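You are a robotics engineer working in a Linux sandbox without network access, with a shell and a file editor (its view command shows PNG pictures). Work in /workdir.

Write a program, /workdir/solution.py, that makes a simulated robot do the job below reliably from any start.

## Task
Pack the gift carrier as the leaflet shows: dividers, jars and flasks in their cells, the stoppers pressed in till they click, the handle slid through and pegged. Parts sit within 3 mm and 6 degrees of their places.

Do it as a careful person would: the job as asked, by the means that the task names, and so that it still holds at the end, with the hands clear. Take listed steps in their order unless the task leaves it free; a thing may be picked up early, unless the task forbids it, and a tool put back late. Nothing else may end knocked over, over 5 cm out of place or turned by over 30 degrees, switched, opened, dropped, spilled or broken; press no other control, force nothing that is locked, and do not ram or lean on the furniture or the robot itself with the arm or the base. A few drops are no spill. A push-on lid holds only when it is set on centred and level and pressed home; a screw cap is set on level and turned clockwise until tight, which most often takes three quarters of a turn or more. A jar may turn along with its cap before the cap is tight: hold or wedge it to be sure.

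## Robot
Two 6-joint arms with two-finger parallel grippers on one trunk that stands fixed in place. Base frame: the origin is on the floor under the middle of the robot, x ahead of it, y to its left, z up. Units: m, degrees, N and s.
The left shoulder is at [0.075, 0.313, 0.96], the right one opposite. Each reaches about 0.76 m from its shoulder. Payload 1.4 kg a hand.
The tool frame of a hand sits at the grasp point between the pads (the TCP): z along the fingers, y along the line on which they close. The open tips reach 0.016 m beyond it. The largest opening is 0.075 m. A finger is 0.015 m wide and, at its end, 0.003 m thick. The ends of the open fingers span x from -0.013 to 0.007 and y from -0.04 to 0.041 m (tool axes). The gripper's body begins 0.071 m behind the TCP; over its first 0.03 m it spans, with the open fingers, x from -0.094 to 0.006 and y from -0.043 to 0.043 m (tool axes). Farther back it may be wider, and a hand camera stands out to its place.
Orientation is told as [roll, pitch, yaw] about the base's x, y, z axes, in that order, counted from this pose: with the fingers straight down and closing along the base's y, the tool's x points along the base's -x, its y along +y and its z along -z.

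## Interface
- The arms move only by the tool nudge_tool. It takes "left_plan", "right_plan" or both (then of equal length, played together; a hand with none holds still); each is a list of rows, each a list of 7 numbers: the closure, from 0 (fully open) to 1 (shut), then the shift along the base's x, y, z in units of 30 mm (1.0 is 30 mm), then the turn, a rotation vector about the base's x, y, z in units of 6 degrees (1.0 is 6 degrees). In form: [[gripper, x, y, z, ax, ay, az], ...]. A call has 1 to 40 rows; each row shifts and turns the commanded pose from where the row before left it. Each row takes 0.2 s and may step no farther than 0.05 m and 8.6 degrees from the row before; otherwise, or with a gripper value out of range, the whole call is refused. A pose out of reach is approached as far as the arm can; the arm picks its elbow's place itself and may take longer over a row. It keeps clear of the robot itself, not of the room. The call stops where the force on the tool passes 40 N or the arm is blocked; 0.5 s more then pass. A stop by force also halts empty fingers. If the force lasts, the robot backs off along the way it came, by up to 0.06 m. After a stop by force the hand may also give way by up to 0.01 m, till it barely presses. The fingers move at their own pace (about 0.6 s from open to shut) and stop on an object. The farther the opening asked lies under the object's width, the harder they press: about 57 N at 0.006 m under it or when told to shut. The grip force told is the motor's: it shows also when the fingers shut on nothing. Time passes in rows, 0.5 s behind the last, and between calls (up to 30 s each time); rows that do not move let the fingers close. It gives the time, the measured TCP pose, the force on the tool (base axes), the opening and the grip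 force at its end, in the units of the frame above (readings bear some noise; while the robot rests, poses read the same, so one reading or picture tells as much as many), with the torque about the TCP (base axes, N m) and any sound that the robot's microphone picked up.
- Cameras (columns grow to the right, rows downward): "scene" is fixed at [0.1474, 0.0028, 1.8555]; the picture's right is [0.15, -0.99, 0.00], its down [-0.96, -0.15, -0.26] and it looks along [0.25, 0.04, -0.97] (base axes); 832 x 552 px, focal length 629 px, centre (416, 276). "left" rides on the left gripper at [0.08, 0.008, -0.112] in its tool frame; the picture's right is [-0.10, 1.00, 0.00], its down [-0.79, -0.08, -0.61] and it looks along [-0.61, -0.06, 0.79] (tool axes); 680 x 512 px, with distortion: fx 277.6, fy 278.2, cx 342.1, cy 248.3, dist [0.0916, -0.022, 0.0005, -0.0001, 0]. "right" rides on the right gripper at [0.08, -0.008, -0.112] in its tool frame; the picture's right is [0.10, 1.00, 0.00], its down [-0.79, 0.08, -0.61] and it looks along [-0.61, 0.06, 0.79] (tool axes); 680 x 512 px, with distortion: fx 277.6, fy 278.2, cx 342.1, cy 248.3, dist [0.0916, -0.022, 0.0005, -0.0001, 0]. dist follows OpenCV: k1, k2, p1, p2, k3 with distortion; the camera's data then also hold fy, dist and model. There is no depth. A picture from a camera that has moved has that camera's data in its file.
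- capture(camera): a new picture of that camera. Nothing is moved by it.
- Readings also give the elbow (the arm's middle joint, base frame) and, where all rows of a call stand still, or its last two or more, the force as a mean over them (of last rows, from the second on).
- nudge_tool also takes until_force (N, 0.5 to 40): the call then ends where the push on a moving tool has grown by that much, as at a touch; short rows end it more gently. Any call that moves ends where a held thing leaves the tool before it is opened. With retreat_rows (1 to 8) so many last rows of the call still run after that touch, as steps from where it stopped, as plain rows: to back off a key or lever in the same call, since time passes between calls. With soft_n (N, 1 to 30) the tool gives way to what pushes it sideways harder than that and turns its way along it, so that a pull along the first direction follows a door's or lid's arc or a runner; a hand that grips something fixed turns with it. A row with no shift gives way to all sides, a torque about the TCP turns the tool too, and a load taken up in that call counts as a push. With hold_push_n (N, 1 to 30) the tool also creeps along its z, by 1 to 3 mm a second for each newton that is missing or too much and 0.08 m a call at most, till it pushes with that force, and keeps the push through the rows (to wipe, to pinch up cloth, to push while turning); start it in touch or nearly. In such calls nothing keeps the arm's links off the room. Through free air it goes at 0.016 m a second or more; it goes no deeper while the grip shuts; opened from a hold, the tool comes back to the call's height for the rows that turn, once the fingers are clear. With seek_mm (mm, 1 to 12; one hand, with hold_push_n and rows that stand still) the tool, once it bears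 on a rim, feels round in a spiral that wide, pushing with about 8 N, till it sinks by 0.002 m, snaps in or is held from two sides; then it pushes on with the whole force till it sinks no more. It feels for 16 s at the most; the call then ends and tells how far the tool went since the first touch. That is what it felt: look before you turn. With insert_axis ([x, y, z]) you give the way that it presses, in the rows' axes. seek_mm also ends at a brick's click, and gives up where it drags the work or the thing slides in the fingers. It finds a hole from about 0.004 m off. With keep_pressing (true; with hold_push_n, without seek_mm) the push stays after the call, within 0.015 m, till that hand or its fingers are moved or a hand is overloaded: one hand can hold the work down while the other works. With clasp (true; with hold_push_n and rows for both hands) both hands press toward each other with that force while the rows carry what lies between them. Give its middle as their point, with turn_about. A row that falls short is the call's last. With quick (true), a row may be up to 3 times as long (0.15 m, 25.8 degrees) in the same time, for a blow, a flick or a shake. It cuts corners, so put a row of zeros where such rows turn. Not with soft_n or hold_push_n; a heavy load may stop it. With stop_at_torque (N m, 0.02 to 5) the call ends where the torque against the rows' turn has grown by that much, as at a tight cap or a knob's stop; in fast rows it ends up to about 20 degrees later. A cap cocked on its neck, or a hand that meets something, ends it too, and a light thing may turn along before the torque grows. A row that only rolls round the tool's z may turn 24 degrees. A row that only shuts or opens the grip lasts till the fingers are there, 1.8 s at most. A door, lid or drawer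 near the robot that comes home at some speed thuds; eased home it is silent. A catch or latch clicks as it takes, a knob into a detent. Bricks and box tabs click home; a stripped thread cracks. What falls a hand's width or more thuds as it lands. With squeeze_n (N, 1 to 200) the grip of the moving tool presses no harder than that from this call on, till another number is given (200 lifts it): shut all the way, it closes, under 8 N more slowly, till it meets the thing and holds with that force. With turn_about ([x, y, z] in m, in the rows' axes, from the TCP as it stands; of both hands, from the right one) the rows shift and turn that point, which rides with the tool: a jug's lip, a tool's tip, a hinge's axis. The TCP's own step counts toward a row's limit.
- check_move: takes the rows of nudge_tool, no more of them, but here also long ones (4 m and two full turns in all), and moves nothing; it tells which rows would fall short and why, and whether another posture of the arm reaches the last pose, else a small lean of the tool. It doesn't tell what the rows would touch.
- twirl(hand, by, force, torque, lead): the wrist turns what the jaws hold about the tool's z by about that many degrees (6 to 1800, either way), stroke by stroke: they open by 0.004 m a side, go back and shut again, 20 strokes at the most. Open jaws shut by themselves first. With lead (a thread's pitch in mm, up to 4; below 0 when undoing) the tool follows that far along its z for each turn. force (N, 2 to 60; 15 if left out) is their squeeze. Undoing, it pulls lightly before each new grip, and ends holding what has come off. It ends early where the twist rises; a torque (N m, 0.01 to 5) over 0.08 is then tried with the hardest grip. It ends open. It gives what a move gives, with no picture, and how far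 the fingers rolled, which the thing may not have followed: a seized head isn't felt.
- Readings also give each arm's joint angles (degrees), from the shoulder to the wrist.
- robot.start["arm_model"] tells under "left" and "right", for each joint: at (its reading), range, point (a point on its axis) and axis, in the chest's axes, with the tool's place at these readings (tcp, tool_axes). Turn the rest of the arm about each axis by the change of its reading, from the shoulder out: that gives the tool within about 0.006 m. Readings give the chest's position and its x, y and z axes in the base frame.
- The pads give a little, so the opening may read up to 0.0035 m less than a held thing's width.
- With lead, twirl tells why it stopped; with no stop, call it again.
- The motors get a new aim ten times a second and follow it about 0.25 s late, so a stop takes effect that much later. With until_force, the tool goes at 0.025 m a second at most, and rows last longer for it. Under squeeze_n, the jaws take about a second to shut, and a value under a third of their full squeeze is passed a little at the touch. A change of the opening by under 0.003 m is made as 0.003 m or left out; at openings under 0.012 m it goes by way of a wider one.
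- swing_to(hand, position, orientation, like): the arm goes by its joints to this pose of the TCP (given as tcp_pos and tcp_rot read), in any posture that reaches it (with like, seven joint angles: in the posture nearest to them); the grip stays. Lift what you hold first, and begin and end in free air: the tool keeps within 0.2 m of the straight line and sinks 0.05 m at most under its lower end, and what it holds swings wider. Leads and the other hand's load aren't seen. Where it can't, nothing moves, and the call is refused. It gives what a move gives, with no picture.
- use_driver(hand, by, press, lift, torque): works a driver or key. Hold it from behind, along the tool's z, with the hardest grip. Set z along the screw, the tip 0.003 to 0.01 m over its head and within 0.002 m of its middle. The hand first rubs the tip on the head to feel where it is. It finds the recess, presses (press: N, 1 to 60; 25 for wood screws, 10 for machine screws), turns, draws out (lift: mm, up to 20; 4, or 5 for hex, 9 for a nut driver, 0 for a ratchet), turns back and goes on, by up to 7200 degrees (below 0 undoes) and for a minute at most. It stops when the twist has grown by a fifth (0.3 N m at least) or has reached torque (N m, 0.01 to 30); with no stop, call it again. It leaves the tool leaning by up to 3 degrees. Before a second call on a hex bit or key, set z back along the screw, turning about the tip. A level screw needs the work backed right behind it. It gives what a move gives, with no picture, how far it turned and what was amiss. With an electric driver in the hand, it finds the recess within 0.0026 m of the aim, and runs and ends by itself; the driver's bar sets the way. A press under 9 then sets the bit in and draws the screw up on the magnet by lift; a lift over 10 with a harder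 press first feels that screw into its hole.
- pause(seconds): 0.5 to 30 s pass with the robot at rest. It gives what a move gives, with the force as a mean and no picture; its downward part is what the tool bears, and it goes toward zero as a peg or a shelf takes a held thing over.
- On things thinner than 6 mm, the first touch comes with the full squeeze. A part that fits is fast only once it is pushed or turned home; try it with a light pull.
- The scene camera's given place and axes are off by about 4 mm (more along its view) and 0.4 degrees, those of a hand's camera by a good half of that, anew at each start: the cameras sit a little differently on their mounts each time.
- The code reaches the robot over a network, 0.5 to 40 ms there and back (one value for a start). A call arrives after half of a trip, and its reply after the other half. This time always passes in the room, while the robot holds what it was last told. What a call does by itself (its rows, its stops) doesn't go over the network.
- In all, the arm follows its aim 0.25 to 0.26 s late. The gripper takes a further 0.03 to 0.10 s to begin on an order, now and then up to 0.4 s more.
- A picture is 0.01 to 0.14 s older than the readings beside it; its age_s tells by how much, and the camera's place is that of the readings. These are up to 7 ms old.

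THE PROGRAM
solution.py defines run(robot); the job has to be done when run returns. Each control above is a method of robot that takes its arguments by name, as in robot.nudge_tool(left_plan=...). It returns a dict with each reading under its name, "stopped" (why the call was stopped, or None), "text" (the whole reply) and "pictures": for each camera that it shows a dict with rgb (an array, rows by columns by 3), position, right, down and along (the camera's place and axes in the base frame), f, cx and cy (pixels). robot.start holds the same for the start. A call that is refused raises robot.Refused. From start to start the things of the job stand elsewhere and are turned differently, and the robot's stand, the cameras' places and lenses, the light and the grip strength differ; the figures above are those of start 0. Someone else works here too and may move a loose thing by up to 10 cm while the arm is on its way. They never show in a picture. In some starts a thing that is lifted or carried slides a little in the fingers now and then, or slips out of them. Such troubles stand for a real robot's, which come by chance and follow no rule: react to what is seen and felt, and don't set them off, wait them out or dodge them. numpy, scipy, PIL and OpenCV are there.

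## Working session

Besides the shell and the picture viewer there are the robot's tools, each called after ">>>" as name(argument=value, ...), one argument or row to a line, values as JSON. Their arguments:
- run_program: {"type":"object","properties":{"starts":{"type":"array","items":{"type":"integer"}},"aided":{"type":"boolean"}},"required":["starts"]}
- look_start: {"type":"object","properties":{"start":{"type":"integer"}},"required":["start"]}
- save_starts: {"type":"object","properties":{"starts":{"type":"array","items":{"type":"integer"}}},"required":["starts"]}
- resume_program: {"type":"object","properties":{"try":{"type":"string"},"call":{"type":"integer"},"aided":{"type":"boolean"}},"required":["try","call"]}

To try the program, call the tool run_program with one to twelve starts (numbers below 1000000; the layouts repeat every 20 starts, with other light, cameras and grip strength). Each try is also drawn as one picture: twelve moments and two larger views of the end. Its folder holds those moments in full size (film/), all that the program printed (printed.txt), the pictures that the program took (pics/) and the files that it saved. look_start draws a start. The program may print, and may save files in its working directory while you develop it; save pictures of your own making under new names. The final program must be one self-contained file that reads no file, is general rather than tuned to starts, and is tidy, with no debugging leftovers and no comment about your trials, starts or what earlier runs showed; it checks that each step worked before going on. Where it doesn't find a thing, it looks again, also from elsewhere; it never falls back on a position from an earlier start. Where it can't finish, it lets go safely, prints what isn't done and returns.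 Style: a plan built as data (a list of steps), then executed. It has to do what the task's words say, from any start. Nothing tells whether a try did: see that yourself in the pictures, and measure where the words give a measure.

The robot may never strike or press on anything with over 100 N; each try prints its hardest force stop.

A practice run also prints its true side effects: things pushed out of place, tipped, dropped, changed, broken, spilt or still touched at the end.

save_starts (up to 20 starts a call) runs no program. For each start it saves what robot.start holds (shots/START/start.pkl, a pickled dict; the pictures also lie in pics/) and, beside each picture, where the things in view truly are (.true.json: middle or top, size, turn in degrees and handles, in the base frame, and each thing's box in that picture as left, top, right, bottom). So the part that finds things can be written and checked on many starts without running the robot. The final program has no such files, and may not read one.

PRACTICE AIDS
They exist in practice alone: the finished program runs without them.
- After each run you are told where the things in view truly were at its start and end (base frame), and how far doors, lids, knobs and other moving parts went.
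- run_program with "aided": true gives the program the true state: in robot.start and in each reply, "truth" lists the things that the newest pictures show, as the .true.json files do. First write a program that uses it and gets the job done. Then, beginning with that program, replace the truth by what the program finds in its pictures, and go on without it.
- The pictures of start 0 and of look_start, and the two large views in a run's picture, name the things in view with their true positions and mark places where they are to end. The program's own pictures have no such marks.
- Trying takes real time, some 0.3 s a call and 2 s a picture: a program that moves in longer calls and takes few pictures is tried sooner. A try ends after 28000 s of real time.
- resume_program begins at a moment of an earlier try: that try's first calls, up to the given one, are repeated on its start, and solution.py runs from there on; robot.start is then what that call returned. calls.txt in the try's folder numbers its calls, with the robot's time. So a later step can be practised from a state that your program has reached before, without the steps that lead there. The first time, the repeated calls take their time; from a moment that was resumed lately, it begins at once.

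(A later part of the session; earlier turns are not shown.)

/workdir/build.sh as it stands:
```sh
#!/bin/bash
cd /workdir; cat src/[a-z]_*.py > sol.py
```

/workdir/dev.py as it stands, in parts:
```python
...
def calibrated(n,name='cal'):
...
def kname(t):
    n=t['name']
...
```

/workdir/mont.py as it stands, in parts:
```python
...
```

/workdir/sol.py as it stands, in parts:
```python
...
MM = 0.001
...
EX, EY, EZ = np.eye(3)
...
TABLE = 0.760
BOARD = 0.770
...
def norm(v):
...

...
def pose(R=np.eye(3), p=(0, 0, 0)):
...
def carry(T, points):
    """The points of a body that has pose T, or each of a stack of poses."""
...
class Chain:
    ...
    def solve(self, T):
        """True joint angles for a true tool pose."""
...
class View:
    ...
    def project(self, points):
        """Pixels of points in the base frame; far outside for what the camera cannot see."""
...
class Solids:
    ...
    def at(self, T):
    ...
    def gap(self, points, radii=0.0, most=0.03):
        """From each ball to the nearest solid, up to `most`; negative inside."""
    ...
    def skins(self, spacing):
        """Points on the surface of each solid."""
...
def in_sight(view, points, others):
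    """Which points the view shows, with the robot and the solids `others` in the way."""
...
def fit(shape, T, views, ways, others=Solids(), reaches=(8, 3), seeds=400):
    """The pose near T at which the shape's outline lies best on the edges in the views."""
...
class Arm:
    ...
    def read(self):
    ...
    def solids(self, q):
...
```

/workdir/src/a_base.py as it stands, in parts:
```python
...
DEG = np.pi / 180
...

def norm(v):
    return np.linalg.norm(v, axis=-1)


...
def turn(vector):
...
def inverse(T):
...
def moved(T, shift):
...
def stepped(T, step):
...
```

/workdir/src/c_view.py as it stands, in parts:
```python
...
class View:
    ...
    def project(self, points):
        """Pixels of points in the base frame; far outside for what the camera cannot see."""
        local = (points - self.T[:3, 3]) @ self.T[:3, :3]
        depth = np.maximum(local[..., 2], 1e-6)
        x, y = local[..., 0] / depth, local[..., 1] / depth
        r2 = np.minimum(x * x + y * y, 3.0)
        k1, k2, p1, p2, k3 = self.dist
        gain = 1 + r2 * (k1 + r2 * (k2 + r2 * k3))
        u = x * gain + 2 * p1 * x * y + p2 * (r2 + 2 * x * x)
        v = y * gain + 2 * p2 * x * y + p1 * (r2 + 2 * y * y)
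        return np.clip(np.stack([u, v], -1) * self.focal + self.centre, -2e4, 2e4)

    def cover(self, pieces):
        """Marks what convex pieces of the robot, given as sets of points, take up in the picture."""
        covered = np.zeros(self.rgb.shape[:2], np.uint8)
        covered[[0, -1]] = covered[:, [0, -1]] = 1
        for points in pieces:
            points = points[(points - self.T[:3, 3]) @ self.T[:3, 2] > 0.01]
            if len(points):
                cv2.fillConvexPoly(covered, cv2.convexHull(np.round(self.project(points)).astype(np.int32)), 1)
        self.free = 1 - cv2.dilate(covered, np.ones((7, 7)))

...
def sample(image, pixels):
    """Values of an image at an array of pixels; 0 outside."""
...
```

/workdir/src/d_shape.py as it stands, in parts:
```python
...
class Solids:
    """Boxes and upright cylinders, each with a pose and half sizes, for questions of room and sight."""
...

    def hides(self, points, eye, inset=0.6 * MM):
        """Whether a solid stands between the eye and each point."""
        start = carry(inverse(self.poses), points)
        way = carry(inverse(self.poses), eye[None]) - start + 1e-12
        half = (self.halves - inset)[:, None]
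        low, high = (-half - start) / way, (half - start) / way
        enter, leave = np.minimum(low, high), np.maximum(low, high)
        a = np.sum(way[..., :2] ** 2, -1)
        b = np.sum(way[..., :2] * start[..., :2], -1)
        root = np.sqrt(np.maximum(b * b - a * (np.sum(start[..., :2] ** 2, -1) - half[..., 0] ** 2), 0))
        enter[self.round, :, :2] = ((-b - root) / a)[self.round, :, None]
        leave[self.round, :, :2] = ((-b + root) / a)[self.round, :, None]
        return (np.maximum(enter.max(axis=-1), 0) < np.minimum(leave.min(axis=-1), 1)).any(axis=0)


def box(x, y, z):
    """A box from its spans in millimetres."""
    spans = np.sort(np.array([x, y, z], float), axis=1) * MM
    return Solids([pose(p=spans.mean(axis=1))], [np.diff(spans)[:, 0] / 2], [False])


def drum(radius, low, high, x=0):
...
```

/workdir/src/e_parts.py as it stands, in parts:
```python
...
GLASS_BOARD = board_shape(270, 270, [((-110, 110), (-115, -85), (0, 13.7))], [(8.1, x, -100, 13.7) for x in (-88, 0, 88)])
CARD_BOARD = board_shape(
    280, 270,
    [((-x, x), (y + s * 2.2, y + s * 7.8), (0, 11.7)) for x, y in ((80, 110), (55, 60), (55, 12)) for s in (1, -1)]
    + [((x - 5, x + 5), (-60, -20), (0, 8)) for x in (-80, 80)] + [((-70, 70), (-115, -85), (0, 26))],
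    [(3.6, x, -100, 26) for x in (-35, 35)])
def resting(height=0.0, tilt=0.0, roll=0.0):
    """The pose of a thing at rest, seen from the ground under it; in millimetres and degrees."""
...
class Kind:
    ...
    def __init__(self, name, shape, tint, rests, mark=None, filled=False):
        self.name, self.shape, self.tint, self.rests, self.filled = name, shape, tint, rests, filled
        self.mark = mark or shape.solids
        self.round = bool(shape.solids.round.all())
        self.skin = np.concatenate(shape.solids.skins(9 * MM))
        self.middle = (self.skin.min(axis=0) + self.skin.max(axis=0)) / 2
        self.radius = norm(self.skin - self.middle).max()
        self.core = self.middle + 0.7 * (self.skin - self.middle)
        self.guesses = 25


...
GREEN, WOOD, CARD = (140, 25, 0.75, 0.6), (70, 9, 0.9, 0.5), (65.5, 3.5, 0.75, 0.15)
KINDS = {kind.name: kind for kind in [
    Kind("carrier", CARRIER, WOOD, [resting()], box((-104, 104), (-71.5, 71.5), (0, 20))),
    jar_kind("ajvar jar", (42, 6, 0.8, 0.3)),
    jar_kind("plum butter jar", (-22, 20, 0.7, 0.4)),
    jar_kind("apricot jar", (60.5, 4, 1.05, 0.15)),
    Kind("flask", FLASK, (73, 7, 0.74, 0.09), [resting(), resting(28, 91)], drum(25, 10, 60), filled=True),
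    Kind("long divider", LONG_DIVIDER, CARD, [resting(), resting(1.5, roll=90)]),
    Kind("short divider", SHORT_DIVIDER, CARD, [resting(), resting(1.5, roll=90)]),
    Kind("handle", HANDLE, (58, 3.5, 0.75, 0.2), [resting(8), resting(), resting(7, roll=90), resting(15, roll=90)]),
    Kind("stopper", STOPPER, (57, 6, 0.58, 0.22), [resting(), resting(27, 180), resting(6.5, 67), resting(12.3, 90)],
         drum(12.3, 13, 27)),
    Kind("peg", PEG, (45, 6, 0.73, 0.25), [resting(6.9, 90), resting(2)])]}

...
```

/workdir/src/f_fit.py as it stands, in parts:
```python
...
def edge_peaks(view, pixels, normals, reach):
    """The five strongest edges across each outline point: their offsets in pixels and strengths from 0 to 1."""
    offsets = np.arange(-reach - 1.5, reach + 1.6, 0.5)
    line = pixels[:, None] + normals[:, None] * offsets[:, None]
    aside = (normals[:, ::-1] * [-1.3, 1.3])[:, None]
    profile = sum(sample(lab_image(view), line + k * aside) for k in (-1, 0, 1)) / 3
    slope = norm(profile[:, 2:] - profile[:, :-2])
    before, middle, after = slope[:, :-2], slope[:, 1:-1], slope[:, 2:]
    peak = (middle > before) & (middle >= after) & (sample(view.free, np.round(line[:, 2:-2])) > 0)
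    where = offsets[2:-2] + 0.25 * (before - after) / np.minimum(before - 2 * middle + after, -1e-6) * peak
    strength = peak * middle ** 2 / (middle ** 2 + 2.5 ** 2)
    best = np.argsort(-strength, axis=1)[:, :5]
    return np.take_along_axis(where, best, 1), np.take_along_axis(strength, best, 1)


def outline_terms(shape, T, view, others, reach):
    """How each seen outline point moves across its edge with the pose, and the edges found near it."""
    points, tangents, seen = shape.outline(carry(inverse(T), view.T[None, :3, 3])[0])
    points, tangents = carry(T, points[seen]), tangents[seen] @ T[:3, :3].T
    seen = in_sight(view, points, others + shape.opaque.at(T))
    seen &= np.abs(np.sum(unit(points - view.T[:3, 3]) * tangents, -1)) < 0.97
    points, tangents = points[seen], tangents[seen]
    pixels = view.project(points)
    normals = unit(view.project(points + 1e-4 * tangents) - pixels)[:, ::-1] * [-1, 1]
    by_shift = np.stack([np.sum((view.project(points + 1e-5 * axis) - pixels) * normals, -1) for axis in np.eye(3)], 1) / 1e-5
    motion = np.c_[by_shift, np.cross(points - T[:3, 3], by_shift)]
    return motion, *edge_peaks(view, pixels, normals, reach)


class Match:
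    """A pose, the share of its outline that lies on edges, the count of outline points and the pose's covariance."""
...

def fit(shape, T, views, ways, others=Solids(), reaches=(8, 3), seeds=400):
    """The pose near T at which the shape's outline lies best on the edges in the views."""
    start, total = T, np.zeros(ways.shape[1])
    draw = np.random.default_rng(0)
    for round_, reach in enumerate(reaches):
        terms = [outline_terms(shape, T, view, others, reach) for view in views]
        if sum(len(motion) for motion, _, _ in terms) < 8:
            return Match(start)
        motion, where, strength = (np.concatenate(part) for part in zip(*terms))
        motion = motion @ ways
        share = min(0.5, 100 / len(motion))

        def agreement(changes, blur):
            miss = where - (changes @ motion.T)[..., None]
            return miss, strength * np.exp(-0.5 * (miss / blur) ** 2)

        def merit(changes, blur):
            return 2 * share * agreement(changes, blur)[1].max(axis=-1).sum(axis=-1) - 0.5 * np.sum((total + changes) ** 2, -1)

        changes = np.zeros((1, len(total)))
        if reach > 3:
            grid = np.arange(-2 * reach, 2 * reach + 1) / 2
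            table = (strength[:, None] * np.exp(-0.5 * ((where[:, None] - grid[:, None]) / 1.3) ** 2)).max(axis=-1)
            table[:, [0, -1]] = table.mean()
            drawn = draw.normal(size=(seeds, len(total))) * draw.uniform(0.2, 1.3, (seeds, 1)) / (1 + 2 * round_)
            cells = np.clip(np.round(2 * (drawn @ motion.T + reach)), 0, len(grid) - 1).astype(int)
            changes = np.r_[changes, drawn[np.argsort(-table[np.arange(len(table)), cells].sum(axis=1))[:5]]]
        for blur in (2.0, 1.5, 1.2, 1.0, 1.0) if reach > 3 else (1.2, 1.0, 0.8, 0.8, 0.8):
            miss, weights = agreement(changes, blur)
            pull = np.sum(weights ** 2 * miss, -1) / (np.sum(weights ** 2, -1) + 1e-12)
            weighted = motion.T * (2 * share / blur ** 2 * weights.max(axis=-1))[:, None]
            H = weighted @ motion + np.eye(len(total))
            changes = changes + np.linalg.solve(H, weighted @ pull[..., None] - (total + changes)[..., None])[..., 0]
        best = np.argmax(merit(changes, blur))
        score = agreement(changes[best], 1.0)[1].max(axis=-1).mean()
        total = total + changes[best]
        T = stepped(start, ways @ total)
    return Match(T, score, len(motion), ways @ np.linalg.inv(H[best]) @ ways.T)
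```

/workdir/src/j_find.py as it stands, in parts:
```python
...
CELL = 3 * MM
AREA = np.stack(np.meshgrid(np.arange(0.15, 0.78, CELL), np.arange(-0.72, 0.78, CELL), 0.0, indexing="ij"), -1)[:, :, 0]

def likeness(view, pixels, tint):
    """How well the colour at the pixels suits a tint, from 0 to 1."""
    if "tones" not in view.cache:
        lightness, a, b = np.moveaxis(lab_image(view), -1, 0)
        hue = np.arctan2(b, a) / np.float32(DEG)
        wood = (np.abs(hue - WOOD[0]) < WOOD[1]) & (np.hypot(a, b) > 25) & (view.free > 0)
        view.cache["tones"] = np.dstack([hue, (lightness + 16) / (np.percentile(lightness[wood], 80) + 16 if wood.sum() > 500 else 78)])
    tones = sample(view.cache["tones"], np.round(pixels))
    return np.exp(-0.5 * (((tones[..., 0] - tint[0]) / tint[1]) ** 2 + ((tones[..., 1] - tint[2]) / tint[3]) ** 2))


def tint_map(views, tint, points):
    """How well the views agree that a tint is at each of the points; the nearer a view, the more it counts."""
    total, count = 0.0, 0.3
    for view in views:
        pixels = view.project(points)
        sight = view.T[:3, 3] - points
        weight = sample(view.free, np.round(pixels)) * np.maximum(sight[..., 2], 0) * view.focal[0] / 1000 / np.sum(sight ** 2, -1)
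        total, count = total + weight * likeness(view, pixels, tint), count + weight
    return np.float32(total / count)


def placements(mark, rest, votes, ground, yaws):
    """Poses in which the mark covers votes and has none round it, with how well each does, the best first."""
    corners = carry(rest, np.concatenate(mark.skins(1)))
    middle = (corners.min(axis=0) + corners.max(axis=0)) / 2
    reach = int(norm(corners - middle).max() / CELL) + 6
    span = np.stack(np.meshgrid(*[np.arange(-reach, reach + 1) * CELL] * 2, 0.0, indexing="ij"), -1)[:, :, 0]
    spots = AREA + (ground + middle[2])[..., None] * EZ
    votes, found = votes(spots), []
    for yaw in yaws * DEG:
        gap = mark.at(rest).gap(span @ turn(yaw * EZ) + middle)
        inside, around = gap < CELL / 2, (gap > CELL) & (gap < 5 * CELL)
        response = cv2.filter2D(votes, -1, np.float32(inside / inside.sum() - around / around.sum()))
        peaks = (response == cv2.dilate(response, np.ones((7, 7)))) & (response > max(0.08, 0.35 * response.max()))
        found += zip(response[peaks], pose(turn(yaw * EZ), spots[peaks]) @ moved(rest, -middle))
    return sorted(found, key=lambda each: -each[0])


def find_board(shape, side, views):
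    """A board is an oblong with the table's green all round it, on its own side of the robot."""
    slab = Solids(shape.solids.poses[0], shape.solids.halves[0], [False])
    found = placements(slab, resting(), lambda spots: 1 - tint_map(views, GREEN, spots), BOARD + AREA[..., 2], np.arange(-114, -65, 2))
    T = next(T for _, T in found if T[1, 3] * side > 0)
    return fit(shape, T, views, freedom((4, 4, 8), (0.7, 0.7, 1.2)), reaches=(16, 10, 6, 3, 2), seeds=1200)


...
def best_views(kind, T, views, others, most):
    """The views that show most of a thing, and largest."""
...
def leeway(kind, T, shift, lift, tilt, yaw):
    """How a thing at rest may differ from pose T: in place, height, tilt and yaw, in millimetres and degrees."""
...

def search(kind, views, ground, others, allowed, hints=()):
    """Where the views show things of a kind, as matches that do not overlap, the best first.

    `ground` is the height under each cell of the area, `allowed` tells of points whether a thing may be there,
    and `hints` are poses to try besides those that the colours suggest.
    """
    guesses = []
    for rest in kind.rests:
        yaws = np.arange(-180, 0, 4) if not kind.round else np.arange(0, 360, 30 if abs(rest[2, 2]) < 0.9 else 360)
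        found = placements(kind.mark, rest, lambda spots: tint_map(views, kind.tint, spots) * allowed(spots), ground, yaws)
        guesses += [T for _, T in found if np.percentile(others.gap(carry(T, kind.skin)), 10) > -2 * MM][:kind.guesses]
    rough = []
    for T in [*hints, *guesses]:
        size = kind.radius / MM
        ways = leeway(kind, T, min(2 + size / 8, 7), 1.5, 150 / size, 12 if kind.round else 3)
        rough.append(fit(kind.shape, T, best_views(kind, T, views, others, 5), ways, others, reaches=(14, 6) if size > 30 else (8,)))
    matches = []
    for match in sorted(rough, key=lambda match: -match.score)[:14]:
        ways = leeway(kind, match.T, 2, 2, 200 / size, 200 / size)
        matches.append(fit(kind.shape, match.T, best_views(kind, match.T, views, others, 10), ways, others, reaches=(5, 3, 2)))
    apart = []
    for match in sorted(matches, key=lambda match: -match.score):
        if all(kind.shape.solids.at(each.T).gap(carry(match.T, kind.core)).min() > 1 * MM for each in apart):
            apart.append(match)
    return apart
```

```bash
cd /workdir; python - <<'E'
p='src/j_find.py'; s=open(p).read()
a=s.index('def search(')
s=s[:a]+'''def colour_match(kind, T, views, others):
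    """How well the colours that the views show of a thing's mark suit its kind."""
    points = carry(T, np.concatenate(kind.mark.skins(kind.radius / 4)))
    values = [likeness(view, view.project(points[in_sight(view, points, others + kind.shape.opaque.at(T))]), kind.tint) for view in views]
    return np.concatenate([[0], *values]).mean()


def guesses(kind, views, ground, allowed):
    """Poses that the colours suggest for a kind, the best first; `allowed` tells of points whether a thing may be there."""
    found = []
    for rest in kind.rests:
        yaws = np.arange(-180, 0, 4) if not kind.round else np.arange(0, 360, 30 if abs(rest[2, 2]) < 0.9 else 360)
        found += placements(kind.mark, rest, lambda spots: tint_map(views, kind.tint, spots) * allowed(spots), ground, yaws)
    return [T for _, T in sorted(found, key=lambda each: -each[0])]


def best_of(kind, poses, views, others):
    """The best match that is reached from some rough poses of one thing."""
    size = kind.radius / MM
    views = best_views(kind, poses[0], views, others, 10)
    rough = [fit(kind.shape, T, views[:5], leeway(kind, T, min(2 + size / 8, 7), 1.5, 150 / size, 12 if kind.round else 3),
                 others, reaches=(14, 6) if size > 30 else (8,)) for T in poses]
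    fine = [fit(kind.shape, match.T, views, leeway(kind, match.T, 2, 2, 200 / size, 200 / size), others, reaches=(5, 3, 2))
            for match in sorted(rough, key=lambda match: -match.score)[:3]]
    best = max(fine, key=lambda match: match.score)
    best.colour = colour_match(kind, best.T, views, others)
    return best


def search(kind, poses, views, others):
    """Yields the matches that are reached from rough poses, trying at once all those of one spot."""
    for _ in range(12):
        poses = [T for T in poses if np.percentile(others.gap(carry(T, kind.core)), 25) > -0.5 * MM]
        if not poses:
            return
        near = norm(carry(np.array(poses), kind.middle[None])[:, 0] - carry(poses[0], kind.middle[None])) < min(kind.radius, 40 * MM)
        match = best_of(kind, list(itertools.compress(poses, near))[:20], views, others)
        poses = list(itertools.compress(poses, ~near))
        match.gap = np.percentile(others.gap(carry(match.T, kind.core)), 25)
        if match.score > 0.42 and match.colour > 0.3:
            others = others + kind.shape.solids.at(match.T)
        yield match


'''
open(p,'w').write(s)
p='src/e_parts.py'; s=open(p).read()
s=s.replace("        self.guesses = 25\n","").replace("(73, 7, 0.74, 0.09)","(76, 10, 0.73, 0.1)")
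open(p,'w').write(s)
E
./build.sh; cat > t21.py <<'E'
from dev import *
import sys
BERTH={'long divider':[(1,0,110,0)],'short divider':[(1,0,60,0),(1,0,12,0)],'stopper':[(0,x,-100,.5) for x in(-88,0,88)],'peg':[(1,x,-100,2) for x in(-35,35)]}
for n in map(int,sys.argv[1:]):
    rig,V,X=calibrated(n,'lev'); ref=X['ref']; B=X['boards']; t0=time.time()
    oth=GLASS_BOARD.solids.at(B[0])+CARD_BOARD.solids.at(B[1]); ground=np.where(oth.gap(AREA+(BOARD-5*MM)*EZ)<0,BOARD,TABLE)
    out=[]; x0=min(B[0][0,3],B[1][0,3])-.17; x1=max(B[0][0,3],B[1][0,3])+.2
    allowed=lambda p:(p[...,0]>x0)&(p[...,0]<x1)
    for name,kind in KINDS.items():
        t1=time.time(); mine=[T for k,t,T,s in ref if kname(t)==name]; r=[]; got=0
        def note(m,tag=''):
            global got,oth
            e=min(kind.shape.solids.at(T).gap(carry(m.T,kind.skin)).max() for T in mine)*1000
            r.append(tag+('%.2f/%.2f'%(m.score,m.colour))+('' if e<2.5 else '!%.0f'%e))
            if e<7: got+=1; oth=oth+kind.shape.opaque.at(m.T)
        for b,*p in BERTH.get(name,[]): note(best_of(kind,[B[b]@pose(p=np.array(p)*MM)],V,oth),'b')
        if got<len(mine):
            for m in search(kind,guesses(kind,V,ground,allowed),V,oth):
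                note(m)
                if got==len(mine): break
        out.append(name[:4]+':'+','.join(r)+('' if got==len(mine) else ' MISS'))
    print(n,'%.0fs'%(time.time()-t0),*out,flush=True)
E
export OMP_NUM_THREADS=1 OPENBLAS_NUM_THREADS=1; time (python t21.py 0 1 2 3 4 5 6 7 8 9 > a.txt &  python t21.py 10 11 12 13 14 15 16 17 18 19 > b.txt; wait); cat a.txt b.txt | sed 's/0\.//g; s/!30/!/g'
```

```text
0 19s carr:73/74 ajva:63/61 plum:65/35 apri:60/52 flas:49/43,20/55!,20/53!,19/55!,50/42,52/46 long:b70/40 shor:b67/54,b66/55!3 hand:65/32 stop:b34/23!,b29/30!,b39/37!29,72/52,44/36!,70/56,67/60 peg:b23/02!,b21/01!,67/31,73/27
1 16s carr:76/71 ajva:65/51 plum:66/42 apri:60/42 flas:55/46,54/50,56/47 long:b80/36 shor:b76/56,b78/51 hand:77/23 stop:b35/19!,b26/18!,b26/14!,66/50,47/34!,48/50!,65/30,43/45!,41/43!,78/15 peg:b82/49,b33/02!,71/31
2 17s carr:76/71 ajva:69/52 plum:70/41 apri:65/46 flas:61/54,61/48,64/38 long:b79/30 shor:b73/47,b74/39 hand:78/19 stop:b38/29!25,b30/18!,b28/13!,71/37,77/47,45/39!,76/40 peg:b21/03!,b25/02!,71/28,54/29!24,75/28
3 24s carr:72/67 ajva:67/44 plum:60/30 apri:58/24 flas:54/51,52/64,45/34!14,36/27!,24/24!,17/22!,28/40!,26/33!,30/29!,25/19!,19/37!,22/33! MISS long:b74/26 shor:b69/39,b67/44 hand:64/17 stop:b31/12!26,b24/14!,b28/13!,63/18,69/31,66/25 peg:b21/01!,b22/01!,50/54!,47/28!24,65/26,69/27
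4 23s carr:75/70 ajva:69/51 plum:67/22 apri:65/42 flas:18/59!,18/58!,21/58!,17/61!,16/62!,16/60!,17/59!,17/57!,16/46!,62/40,63/42,64/41 long:b75/32 shor:b75/43,b71/47 hand:67/23 stop:b34/31!28,b32/30!,b31/26!,40/27!,36/54!,41/48!,66/41,69/36,67/49 peg:b19/02!,b24/03!,65/23,80/28
5 16s carr:74/70 ajva:67/50 plum:67/32 apri:67/38 flas:57/50,58/56,56/49 long:b76/31 shor:b69/51,b70/48 hand:76/20 stop:b29/14!,b30/15!,b28/16!,77/40,79/43,82/33 peg:b27/01!,b24/00!,71/29,69/28
6 24s carr:76/75 ajva:65/51 plum:56/46 apri:59/40 flas:56/47,58/45,16/44!,16/45!,32/22!,16/27!,35/24!,15/29!,15/25!,35/20!,33/27!,28/31! MISS long:b77/40 shor:b74/50,b73/49 hand:74/28 stop:b32/18!,b75/52,b27/24!,46/41!,64/39,33/43!,31/51!,46/49!,34/33!,44/31!,71/16 peg:b23/02!,b20/01!,50/44!,70/29,70/28
7 17s carr:74/68 ajva:70/50 plum:62/57 apri:67/32 flas:59/54,58/51,60/47 long:b68/35!3 shor:b69/54!4,b65/50!4 hand:67/26 stop:b83/50,b32/15!,b31/17!,77/24,76/20 peg:b26/01!,b24/01!,49/51!,64/40!3,62/28
8 17s carr:66/72 ajva:61/51 plum:62/32 apri:58/47 flas:47/49,47/46,50/49 long:b67/42 shor:b62/59,b63/59 hand:70/29 stop:b38/22!,b24/20!,b27/19!,46/50!,71/27,65/31,64/42 peg:b20/02!,b25/01!,65/28,71/32
9 17s carr:74/69 ajva:69/41 plum:58/46 apri:59/25 flas:59/51,60/52,58/53 long:b78/35 shor:b76/46,b77/44 hand:74/25 stop:b30/10!,b29/17!,b36/09!,65/42,51/42!,67/16,44/44!,67/31 peg:b22/02!,b23/02!,70/29,72/32
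10 16s carr:75/79 ajva:58/54 plum:60/46 apri:53/45 flas:51/51,53/54,52/49 long:b78/43 shor:b76/52,b72/53 hand:74/31 stop:b30/20!,b23/29!,b29/25!,60/34,38/35!,56/36,45/50!,47/29 peg:b22/03!,b26/02!,75/29,70/23
11 15s carr:71/76 ajva:58/55 plum:62/40 apri:60/50 flas:52/46,51/49,52/51 long:b71/39 shor:b72/56,b69/54 hand:67/36 stop:b31/27!,b73/56,b73/60,45/48!,38/60!,37/58!,63/39 peg:b24/01!,b20/02!,69/33,46/44!,56/31!7,33/24!29 MISS
12 16s carr:74/77 ajva:65/55 plum:68/47 apri:60/49 flas:55/54,55/45,53/41 long:b74/38 shor:b71/51,b67/45 hand:69/31 stop:b29/17!,b74/57,b72/55,39/49!,48/32!,35/49!,75/16 peg:b21/02!,b24/01!,66/30,63/29
13 17s carr:74/74 ajva:65/49 plum:64/35 apri:65/40 flas:54/51,56/46,58/51 long:b65/42 shor:b67/55,b67/57 hand:70/32 stop:b44/18!,b34/17!,b29/19!,64/34,43/51!,74/42,38/57!,74/26 peg:b79/45,b18/01!,52/49!,65/42!24 MISS
14 16s carr:74/64 ajva:72/46 plum:73/40 apri:70/24 flas:61/50,61/50,60/57 long:b77/26 shor:b72/41,b70/40 hand:73/16 stop:b44/18!,b30/14!,b35/20!25,79/35,76/34,79/29 peg:b23/02!,b26/02!,49/45!,57/29!7,71/29
15 22s carr:78/75 ajva:65/52 plum:59/37 apri:25/11!,23/11!,22/30!,25/27!,20/22!,20/26!,24/14!,20/22!,24/16!,23/09!,21/24!,23/10! MISS flas:55/39,56/37,57/43 long:b76/34 shor:b73/47,b71/38 hand:77/17 stop:b28/22!,b29/28!,b26/21!,72/33,76/34,80/30 peg:b22/03!,b24/01!,68/22,57/26!8,69/26
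16 16s carr:77/67 ajva:67/44 plum:69/36 apri:67/17 flas:61/50,62/53,60/56 long:b79/30 shor:b78/40,b73/44 hand:73/22 stop:b32/09!29,b80/41,b78/40,47/42!,41/44!,31/39!,74/26 peg:b23/01!,b24/02!,50/45!,63/24,65/29
17 18s carr:66/69 ajva:62/46 plum:50/43 apri:59/45 flas:51/42,52/56,49/52!3 long:b70/38 shor:b68/55,b68/54 hand:67/26 stop:b30/18!,b29/19!,b29/18!,47/44!,35/49!,66/34,64/34,44/49!,65/38 peg:b23/01!,b21/01!,49/52!,72/29,69/24
18 17s carr:75/71 ajva:68/51 plum:70/35 apri:63/39 flas:59/46,59/47,58/46 long:b74/37 shor:b71/52,b71/51 hand:71/38 stop:b39/13!,b77/52,b34/17!,44/43!,71/36,74/28 peg:b24/02!,b25/02!,70/39,55/31!24,54/06! MISS
19 17s carr:71/69 ajva:67/50 plum:68/35 apri:67/41 flas:59/49,60/53,59/50 long:b75/35 shor:b74/51,b70/49!3 hand:74/23 stop:b43/14!,b25/16!,b33/24!26,78/48,73/43,44/44!,77/21 peg:b23/02!,b25/01!,59/31!24,73/30,62/35!24 MISS
real	3m11.874s
user	5m59.861s
sys	0m1.143s
```

```bash
cd /workdir; OMP_NUM_THREADS=1 python -m cProfile -s tottime t21.py 1 | head -32 | cut -c1-150
```

```text
1 18s carr:0.76/0.71 ajva:0.65/0.51 plum:0.66/0.42 apri:0.60/0.42 flas:0.55/0.46,0.54/0.50,0.56/0.47 long:b0.80/0.36 shor:b0.76/0.56,b0.78/0.51 hand:0
         3966301 function calls (3950437 primitive calls) in 19.260 seconds

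   Ordered by: internal time

   ncalls  tottime  percall  cumtime  percall filename:lineno(function)
   132599    5.357    0.000    5.357    0.000 {method 'reduce' of 'numpy.ufunc' objects}
    19693    1.892    0.000    2.159    0.000 sol.py:227(project)
      316    1.622    0.005    1.622    0.005 {filter2D}
     3458    1.274    0.000    4.426    0.001 sol.py:316(hides)
      231    1.159    0.005   11.485    0.050 sol.py:641(fit)
    16533    1.091    0.000    1.091    0.000 {remap}
     2901    0.486    0.000    1.984    0.001 sol.py:599(edge_peaks)
     3984    0.477    0.000    0.712    0.000 sol.py:281(gap)
       19    0.438    0.023    3.673    0.193 sol.py:1089(tint_map)
    18068    0.311    0.000    0.335    0.000 sol.py:60(carry)
    11604    0.296    0.000    0.864    0.000 sol.py:604(<genexpr>)
     2982    0.250    0.000    0.250    0.000 sol.py:653(agreement)
     2901    0.231    0.000    0.384    0.000 sol.py:409(outline)
     2901    0.226    0.000    8.237    0.003 sol.py:614(outline_terms)
      714    0.180    0.000    0.918    0.001 sol.py:1078(likeness)
    29157    0.168    0.000    0.188    0.000 shape_base.py:380(stack)
     8886    0.160    0.000    0.160    0.000 {method 'round' of 'numpy.ndarray' objects}
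       25    0.158    0.006    0.158    0.006 {imdecode}
    16533    0.158    0.000    0.224    0.000 fromnumeric.py:1533(resize)
    13727    0.137    0.000    0.182    0.000 _index_tricks_impl.py:344(__getitem__)
    36966    0.132    0.000    0.132    0.000 {method 'astype' of 'numpy.ndarray' objects}
       25    0.120    0.005    0.120    0.005 {cvtColor}
    25893    0.113    0.000    0.113    0.000 _methods.py:98(_clip)
       19    0.090    0.005    5.559    0.293 sol.py:1100(placements)
     3247    0.089    0.000    0.089    0.000 {method 'argsort' of 'numpy.ndarray' objects}
    16938    0.078    0.000    0.357    0.000 _linalg.py:2623(norm)
```

```bash
cd /workdir; python - <<'E'
import re
def sub(p,a,b,n=1):
    s=open(p).read(); assert a in s,(p,a); open(p,'w').write(s.replace(a,b))
sub('src/a_base.py','''def norm(v):
    return np.linalg.norm(v, axis=-1)
''','''def dot(a, b):
    return np.einsum("...i,...i", a, b)


def norm(v):
    return np.sqrt(dot(v, v))
''')
import glob
for p in glob.glob('src/*.py'):
    s=open(p).read()
    t=re.sub(r'np\.sum\(((?:[\w\.]+(?:\([^()]*(?:\([^()]*\))?[^()]*\))?(?:\[[^\]]*\])?)|\([^()]*(?:\([^()]*\))?[^()]*\)) \* ((?:[\w\.]+(?:\([^()]*(?:\([^()]*\))?[^()]*\))?(?:\[[^\]]*\])?)), -1\)',r'dot(\1, \2)',s)
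    open(p,'w').write(t)
s=open('src/d_shape.py').read(); a=s.index('    def hides('); b=s.index('def box(')
s=s[:a]+'''    def hides(self, points, eye, inset=0.6 * MM):
        """Whether a solid stands between the eye and each point."""
        middle = points.mean(axis=0)
        apart = self.poses[:, :3, 3] - middle
        along = np.clip(apart @ (eye - middle) / dot(eye - middle, eye - middle), 0, 1)
        near = norm(apart - along[:, None] * (eye - middle)) < norm(self.halves) + norm(points - middle).max()
        back, is_round = inverse(self.poses[near]), self.round[near]
        start = np.moveaxis(carry(back, points), -1, 0).copy()
        way = np.moveaxis(carry(back, eye[None]), -1, 0) - start + 1e-12
        half = (self.halves[near] - inset).T[..., None]
        low, high = (-half - start) / way, (half - start) / way
        enter, leave = np.minimum(low, high), np.maximum(low, high)
        (x, y, _), (u, v, _) = start[:, is_round], way[:, is_round]
        a, b = u * u + v * v, u * x + v * y
        root = np.sqrt(np.maximum(b * b - a * (x * x + y * y - half[0, is_round] ** 2), 0))
        enter[:2, is_round], leave[:2, is_round] = (-b - root) / a, (-b + root) / a
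        return (np.maximum(enter.max(axis=0), 0) < np.minimum(leave.min(axis=0), 1)).any(axis=0)


'''+s[b:]
open('src/d_shape.py','w').write(s)
sub('src/f_fit.py','''    return np.take_along_axis(where, best, 1), np.take_along_axis(strength, best, 1)''','''    return np.take_along_axis(where, best, 1).T, np.take_along_axis(strength, best, 1).T''')
sub('src/f_fit.py','''    return motion, *edge_peaks(view, pixels, normals, reach)''','''    return motion.T, *edge_peaks(view, pixels, normals, reach)''')
s=open('src/f_fit.py').read(); a=s.index('def fit(')
s=s[:a]+'''def fit(shape, T, views, ways, others=Solids(), reaches=(8, 3), seeds=400):
    """The pose near T at which the shape's outline lies best on the edges in the views."""
    start, total = T, np.zeros(ways.shape[1])
    draw = np.random.default_rng(0)
    for round_, reach in enumerate(reaches):
        terms = [outline_terms(shape, T, view, others, reach) for view in views]
        count = sum(motion.shape[1] for motion, _, _ in terms)
        if count < 8:
            return Match(start)
        motion, where, strength = (np.hstack(part) for part in zip(*terms))
        motion, where, strength = ways.T @ motion, where[:, None], strength[:, None]
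        share = min(1, 200 / count)

        def agreement(changes, blur):
            miss = where - changes @ motion
            return miss, strength * np.exp(-0.5 * (miss / blur) ** 2)

        changes = np.zeros((1, len(total)))
        if reach > 3:
            grid = np.arange(-2 * reach, 2 * reach + 1) / 2
            table = (strength * np.exp(-0.5 * ((where - grid[:, None]) / 1.3) ** 2)).max(axis=0)
            table[[0, -1]] = table.mean()
            drawn = draw.normal(size=(seeds, len(total))) * draw.uniform(0.2, 1.3, (seeds, 1)) / (1 + 2 * round_)
            cells = np.clip(2 * (drawn @ motion + reach) + 0.5, 0, len(grid) - 1).astype(int)
            changes = np.r_[changes, drawn[np.argsort(-table[cells, np.arange(count)].sum(axis=1))[:5]]]
        for blur in (2.0, 1.5, 1.2, 1.0, 1.0) if reach > 3 else (1.2, 1.0, 0.8, 0.8, 0.8):
            miss, weights = agreement(changes, blur)
            pull = np.sum(weights ** 2 * miss, axis=0) / (np.sum(weights ** 2, axis=0) + 1e-12)
            weighted = motion * (share / blur ** 2 * weights.max(axis=0))[:, None]
            H = weighted @ motion.T + np.eye(len(total))
            changes = changes + np.linalg.solve(H, weighted @ pull[..., None] - (total + changes)[..., None])[..., 0]
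        scores = agreement(changes, 1.0)[1].max(axis=0).mean(axis=-1)
        best = np.argmax(share * count * scores - 0.5 * dot(total + changes, total + changes))
        total = total + changes[best]
        T = stepped(start, ways @ total)
    return Match(T, scores[best], count, ways @ np.linalg.inv(H[best]) @ ways.T)


'''
open('src/f_fit.py','w').write(s)
sub('src/j_find.py','np.sum(sight ** 2, -1)','dot(sight, sight)')
sub('src/c_view.py','''        return np.clip(np.stack([u, v], -1) * self.focal + self.centre, -2e4, 2e4)''','''        return np.stack([u * self.focal[0] + self.centre[0], v * self.focal[1] + self.centre[1]], -1).clip(-2e4, 2e4)''')
sub('src/c_view.py','''        local = (points - self.T[:3, 3]) @ self.T[:3, :3]
        depth = np.maximum(local[..., 2], 1e-6)
        x, y = local[..., 0] / depth, local[..., 1] / depth
''','''        x, y, depth = (points @ axis - self.T[:3, 3] @ axis for axis in self.T[:3, :3].T)
        x, y = x / np.maximum(depth, 1e-6), y / np.maximum(depth, 1e-6)
''')

s=open('src/j_find.py').read()
a=s.index('def tint_map'); b=s.index('def find_board')
s=s[:a]+'''def tint_map(views, tint, points):
    """How well the views agree that a tint is at each of the points; the nearer a view, the more it counts."""
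    total, count = 0.0, 0.3
    for view in views:
        pixels = view.project(points)
        sight = view.T[:3, 3] - points
        weight = sample(view.free, np.round(pixels)) * np.maximum(sight[..., 2], 0) * view.focal[0] / 1000 / dot(sight, sight)
        total, count = total + weight * likeness(view, pixels, tint), count + weight
    return np.float32(total / count)


def spots_of(mark, votes, yaws):
    """Where a mark that lies about the origin covers votes and has none round it: how well, the place and the yaw."""
    reach = int(norm(mark.halves).max() / CELL) + 6
    span = np.stack(np.meshgrid(*[np.arange(-reach, reach + 1) * CELL] * 2, 0.0, indexing="ij"), -1)[:, :, 0]
    found = []
    for yaw in yaws * DEG:
        gap = mark.gap(span @ turn(yaw * EZ))
        inside, around = gap < CELL / 2, (gap > CELL) & (gap < 5 * CELL)
        response = cv2.filter2D(votes, -1, np.float32(inside / inside.sum() - around / around.sum()))
        peaks = (response == cv2.dilate(response, np.ones((7, 7)))) & (response > 0.07)
        found += zip(response[peaks], AREA[peaks], itertools.repeat(yaw))
    return found


'''+s[b:]
s=s.replace('''    slab = Solids(shape.solids.poses[0], shape.solids.halves[0], [False])
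    found = placements(slab, resting(), lambda spots: 1 - tint_map(views, GREEN, spots), BOARD + AREA[..., 2], np.arange(-114, -65, 2))
    T = next(T for _, T in found if T[1, 3] * side > 0)
''','''    found = spots_of(Solids(np.eye(4), shape.solids.halves[0], [False]), 1 - green, np.arange(-114, -65, 2))
    _, place, yaw = max((spot for spot in found if spot[1][1] * side > 0), key=lambda spot: spot[0])
    T = pose(turn(yaw * EZ), place + BOARD * EZ)
''').replace("def find_board(shape, side, views):","def find_board(shape, side, views, green):")
a=s.index('def colour_match')
s=s[:a]+'''def guesses(kind, views, ground, allowed, known):
    """Groups of rough poses, one for each spot that the colours suggest for a kind, the best first.

    `ground` is the height under each cell of the area, `allowed` marks the cells where things may be, and what
    the solids `known` take up in the views is left out.
    """
    views, pieces = [copy.copy(view) for view in views], known.skins(1)
    for view in views:
        view.cover(view.pieces + pieces)
    found = []
    for rest in kind.rests:
        centre = carry(rest, kind.centre[None])[0]
        points = AREA + (ground + centre[2])[..., None] * EZ
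        votes = tint_map(views, kind.tint, points)
        if centre[2] < 40 * MM:
            votes = np.where(ground < BOARD, 0.6 * votes + 0.4 * (1 - tint_map(views, GREEN, points)), votes)
        yaws = np.arange(-180, 0, 4) if not kind.round else np.arange(0, 180, 45 if abs(rest[2, 2]) < 0.9 else 180)
        found += [spot for spot in spots_of(kind.mark.at(moved(rest, -centre)), votes, yaws) if allowed[cell_of(spot[1])]]
    found.sort(key=lambda spot: -spot[0])
    while found:
        _, place, yaw = found[0]
        found = [spot for spot in found if norm(spot[1] - place) > kind.radius / 4 + 6 * MM
                 or not kind.round and abs(np.sin(spot[2] - yaw)) > 0.15]
        yield [pose(turn(each * EZ), place + ground[cell_of(place)] * EZ) @ moved(rest, -carry(rest, kind.centre[None])[0] * [1, 1, 0])
               for rest in kind.rests
               for each in (np.arange(12) * 30 * DEG if kind.round and abs(rest[2, 2]) < 0.9 else [yaw])]


def best_of(kind, poses, views, others):
    """The best match that is reached from some rough poses of one thing."""
    size = kind.radius / MM
    views = best_views(kind, poses[0], views, others, 10)
    rough = [fit(kind.shape, T, views[:5], leeway(kind, T, min(2 + size / 8, 7), 1.5, 150 / size, 12 if kind.round else 3),
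                 others, reaches=(14, 6) if size > 30 else (8,)) for T in poses]
    fine = [fit(kind.shape, match.T, views, leeway(kind, match.T, 2, 2, 200 / size, 200 / size), others, reaches=(5, 3, 2))
            for match in sorted(rough, key=lambda match: -match.score)[:3]]
    return max(fine, key=lambda match: match.score)


'''
s=s.replace('''def likeness(''','''def cell_of(point):
    return tuple(np.clip(np.round((point - AREA[0, 0])[:2] / CELL).astype(int), 0, np.array(AREA.shape[:2]) - 1))


def likeness(''')
open('src/j_find.py','w').write(s)
sub('src/c_view.py','''        covered = np.zeros(self.rgb.shape[:2], np.uint8)
''','''        self.pieces, covered = pieces, np.zeros(self.rgb.shape[:2], np.uint8)
''')
sub('src/e_parts.py','''        self.core =''','''        self.centre = self.mark.poses[0, :3, 3]
        self.core =''')
sub('src/e_parts.py','''[resting(6.9, 90), resting(2)])]}''','''[resting(6.9, 90)], drum(6.9, 24, 40))]}''')
sub('src/e_parts.py','''[resting(8), resting(), resting(7, roll=90), resting(15, roll=90)]),''','''[resting(8), resting(), resting(7, roll=90), resting(15, roll=90)]),''')
E
./build.sh; cat > t21.py <<'E'
from dev import *
import sys
BERTH={'long divider':[(1,0,110,0)],'short divider':[(1,0,60,0),(1,0,12,0)],'stopper':[(0,x,-100,.5) for x in(-88,0,88)],'peg':[(1,x,-100,2) for x in(-35,35)]}
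ORDER=['carrier','long divider','short divider','handle','ajvar jar','plum butter jar','apricot jar','flask','peg','stopper']
for n in map(int,sys.argv[1:]):
    rig,V,X=calibrated(n,'lev'); ref=X['ref']; B=X['boards']; t0=time.time()
    bs=GLASS_BOARD.solids.at(B[0])+CARD_BOARD.solids.at(B[1]); ground=np.where(bs.gap(AREA+(BOARD-5*MM)*EZ)<0,BOARD,TABLE); oth=Solids()
    out=[]; x0=min(B[0][0,3],B[1][0,3])-.16; x1=max(B[0][0,3],B[1][0,3])+.2
    allowed=(AREA[...,0]>x0)&(AREA[...,0]<x1)
    for name in ORDER:
        kind=KINDS[name]; t1=time.time(); mine=[T for k,t,T,s in ref if kname(t)==name]; r=[]; got=0
        def note(m,tag=''):
            global got,oth
            e=min(kind.shape.solids.at(T).gap(carry(m.T,kind.skin)).max() for T in mine)*1000
            if tag and m.score<.45: return
            r.append(tag+('%.2f'%(m.score))+('' if e<2.5 else '!%.0f'%e))
            if e<7: got+=1; oth=oth+kind.shape.opaque.at(m.T)
        for b,*p in BERTH.get(name,[]): note(best_of(kind,[B[b]@pose(p=np.array(p)*MM)],V,oth+bs),'b')
        if got<len(mine):
            k=0
            for P in guesses(kind,V,ground,allowed,oth):
                P=[T for T in P if np.percentile((oth+bs).gap(carry(T,kind.core)),25)>-.5*MM]
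                if not P: continue
                note(best_of(kind,P,V,oth+bs)); k+=1
                if got==len(mine) or k>10: break
        out.append(name[:4]+':'+','.join(r)+('' if got==len(mine) else ' MISS'))
    print(n,'%.0fs'%(time.time()-t0),*out,flush=True)
E
export OMP_NUM_THREADS=1 OPENBLAS_NUM_THREADS=1; time (python t21.py 0 1 2 3 4 5 6 7 8 9 > a.txt &  python t21.py 10 11 12 13 14 15 16 17 18 19 > b.txt; wait); cat a.txt b.txt | sed 's/0\.//g; s/!30/!/g'
```

```text
0 14s carr:31!,22!,73 long:b70 shor:b67,b66!3 hand:65 ajva:63 plum:65 apri:60 flas:49,51,52 peg:73,67 stop:70,67,72
1 13s carr:76 long:b80 shor:b76,b78 hand:77 ajva:65 plum:66 apri:60 flas:56,55,55 peg:b82,71 stop:66,78,65
2 13s carr:76 long:b79 shor:b73,b74 hand:78 ajva:69 plum:70 apri:65 flas:61,62,63 peg:71,75 stop:71,77,76
3 17s carr:72 long:b74 shor:b69,b67 hand:64 ajva:67 plum:60 apri:58 flas:40!17,54,24!,23!,52,35!,41!,28!,36!,22!,27! MISS peg:69,66 stop:63,69,66
4 18s carr:22!,18!,40!25,15!,28!,53!8,21!,17!,15!,16!,25! MISS long:b74 shor:b75,b71 hand:67 ajva:68 plum:67 apri:65 flas:63,28!,63,32!,61 peg:80,65 stop:35!,69,66,30!,34!,34!,24!,40!17,67
5 12s carr:74 long:b76 shor:b69,b70 hand:76 ajva:67 plum:67 apri:67 flas:57,56,58 peg:71,68 stop:77,82,79
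6 12s carr:76 long:b77 shor:b74,b73 hand:74 ajva:65 plum:57 apri:59 flas:52,56,58 peg:68,72 stop:b75,64,70
7 12s carr:74 long:b68!3 shor:b69!4,b65!4 hand:67 ajva:70 plum:63 apri:67 flas:58,59,60 peg:62,63 stop:b83,76,77
8 14s carr:66 long:b67 shor:b62,b63 hand:70 ajva:61 plum:62 apri:58 flas:49,47,48 peg:69,72 stop:65,70,66
9 13s carr:26!,19!,74 long:b78 shor:b76,b77 hand:74 ajva:69 plum:59 apri:59 flas:59,58,60 peg:70,72 stop:67,65,67
10 14s carr:75 long:b78 shor:b76,b72 hand:74 ajva:58 plum:60 apri:53 flas:51,53,53 peg:75,33!,70 stop:64,56,41!,47
11 13s carr:71 long:b71 shor:b72,b69 hand:67 ajva:58 plum:62 apri:60 flas:52,51,51 peg:76,59!28,56!,36!,47!,34!,34!,38!,43!,42!,40! MISS stop:b73,b73,63
12 14s carr:74 long:b74 shor:b71,b67 hand:69 ajva:65 plum:68 apri:60 flas:55,55,53 peg:50!26,39!25,33!,58!,62!,35!,36!,38!,43!,42!,45! MISS stop:b74,b72,75
13 14s carr:74 long:b65 shor:b67,b67 hand:70 ajva:65 plum:64 apri:65 flas:54,56,58 peg:b79,68 stop:74,75,34!,53!,27!,33!,49!,60!,29!,28!,41! MISS
14 13s carr:74 long:b77 shor:b72,b70 hand:73 ajva:72 plum:73 apri:70 flas:61,61,60 peg:70,68 stop:79,76,77
15 16s carr:33!,20!,78 long:b76 shor:b73,b71 hand:77 ajva:65 plum:59 apri:21!,23!,21!,24!,24!,24!,23!,62 flas:56,56,56 peg:68,68 stop:80,76,72
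16 11s carr:77 long:b79 shor:b78,b73 hand:73 ajva:67 plum:69 apri:67 flas:61,62,60 peg:65,62 stop:b80,b78,74
17 13s carr:30!,66 long:b70 shor:b68,b68 hand:67 ajva:62 plum:49 apri:59 flas:51,52,49 peg:69,69 stop:65,64,65
18 16s carr:75 long:b74 shor:b71,b71 hand:71 ajva:68 plum:70 apri:63 flas:59,59,58 peg:66,55!,38!,57!,36!,46!,43!,46!,51!,46!,43! MISS stop:b77,71,53!11,77!,36!,38!,78!,39!,43!,42!,45!,59! MISS
19 13s carr:71 long:b75 shor:b74,b70!3 hand:74 ajva:67 plum:68 apri:67 flas:59,60,59 peg:72,72 stop:77,78,73
real	2m21.157s
user	4m38.069s
sys	0m0.564s
```

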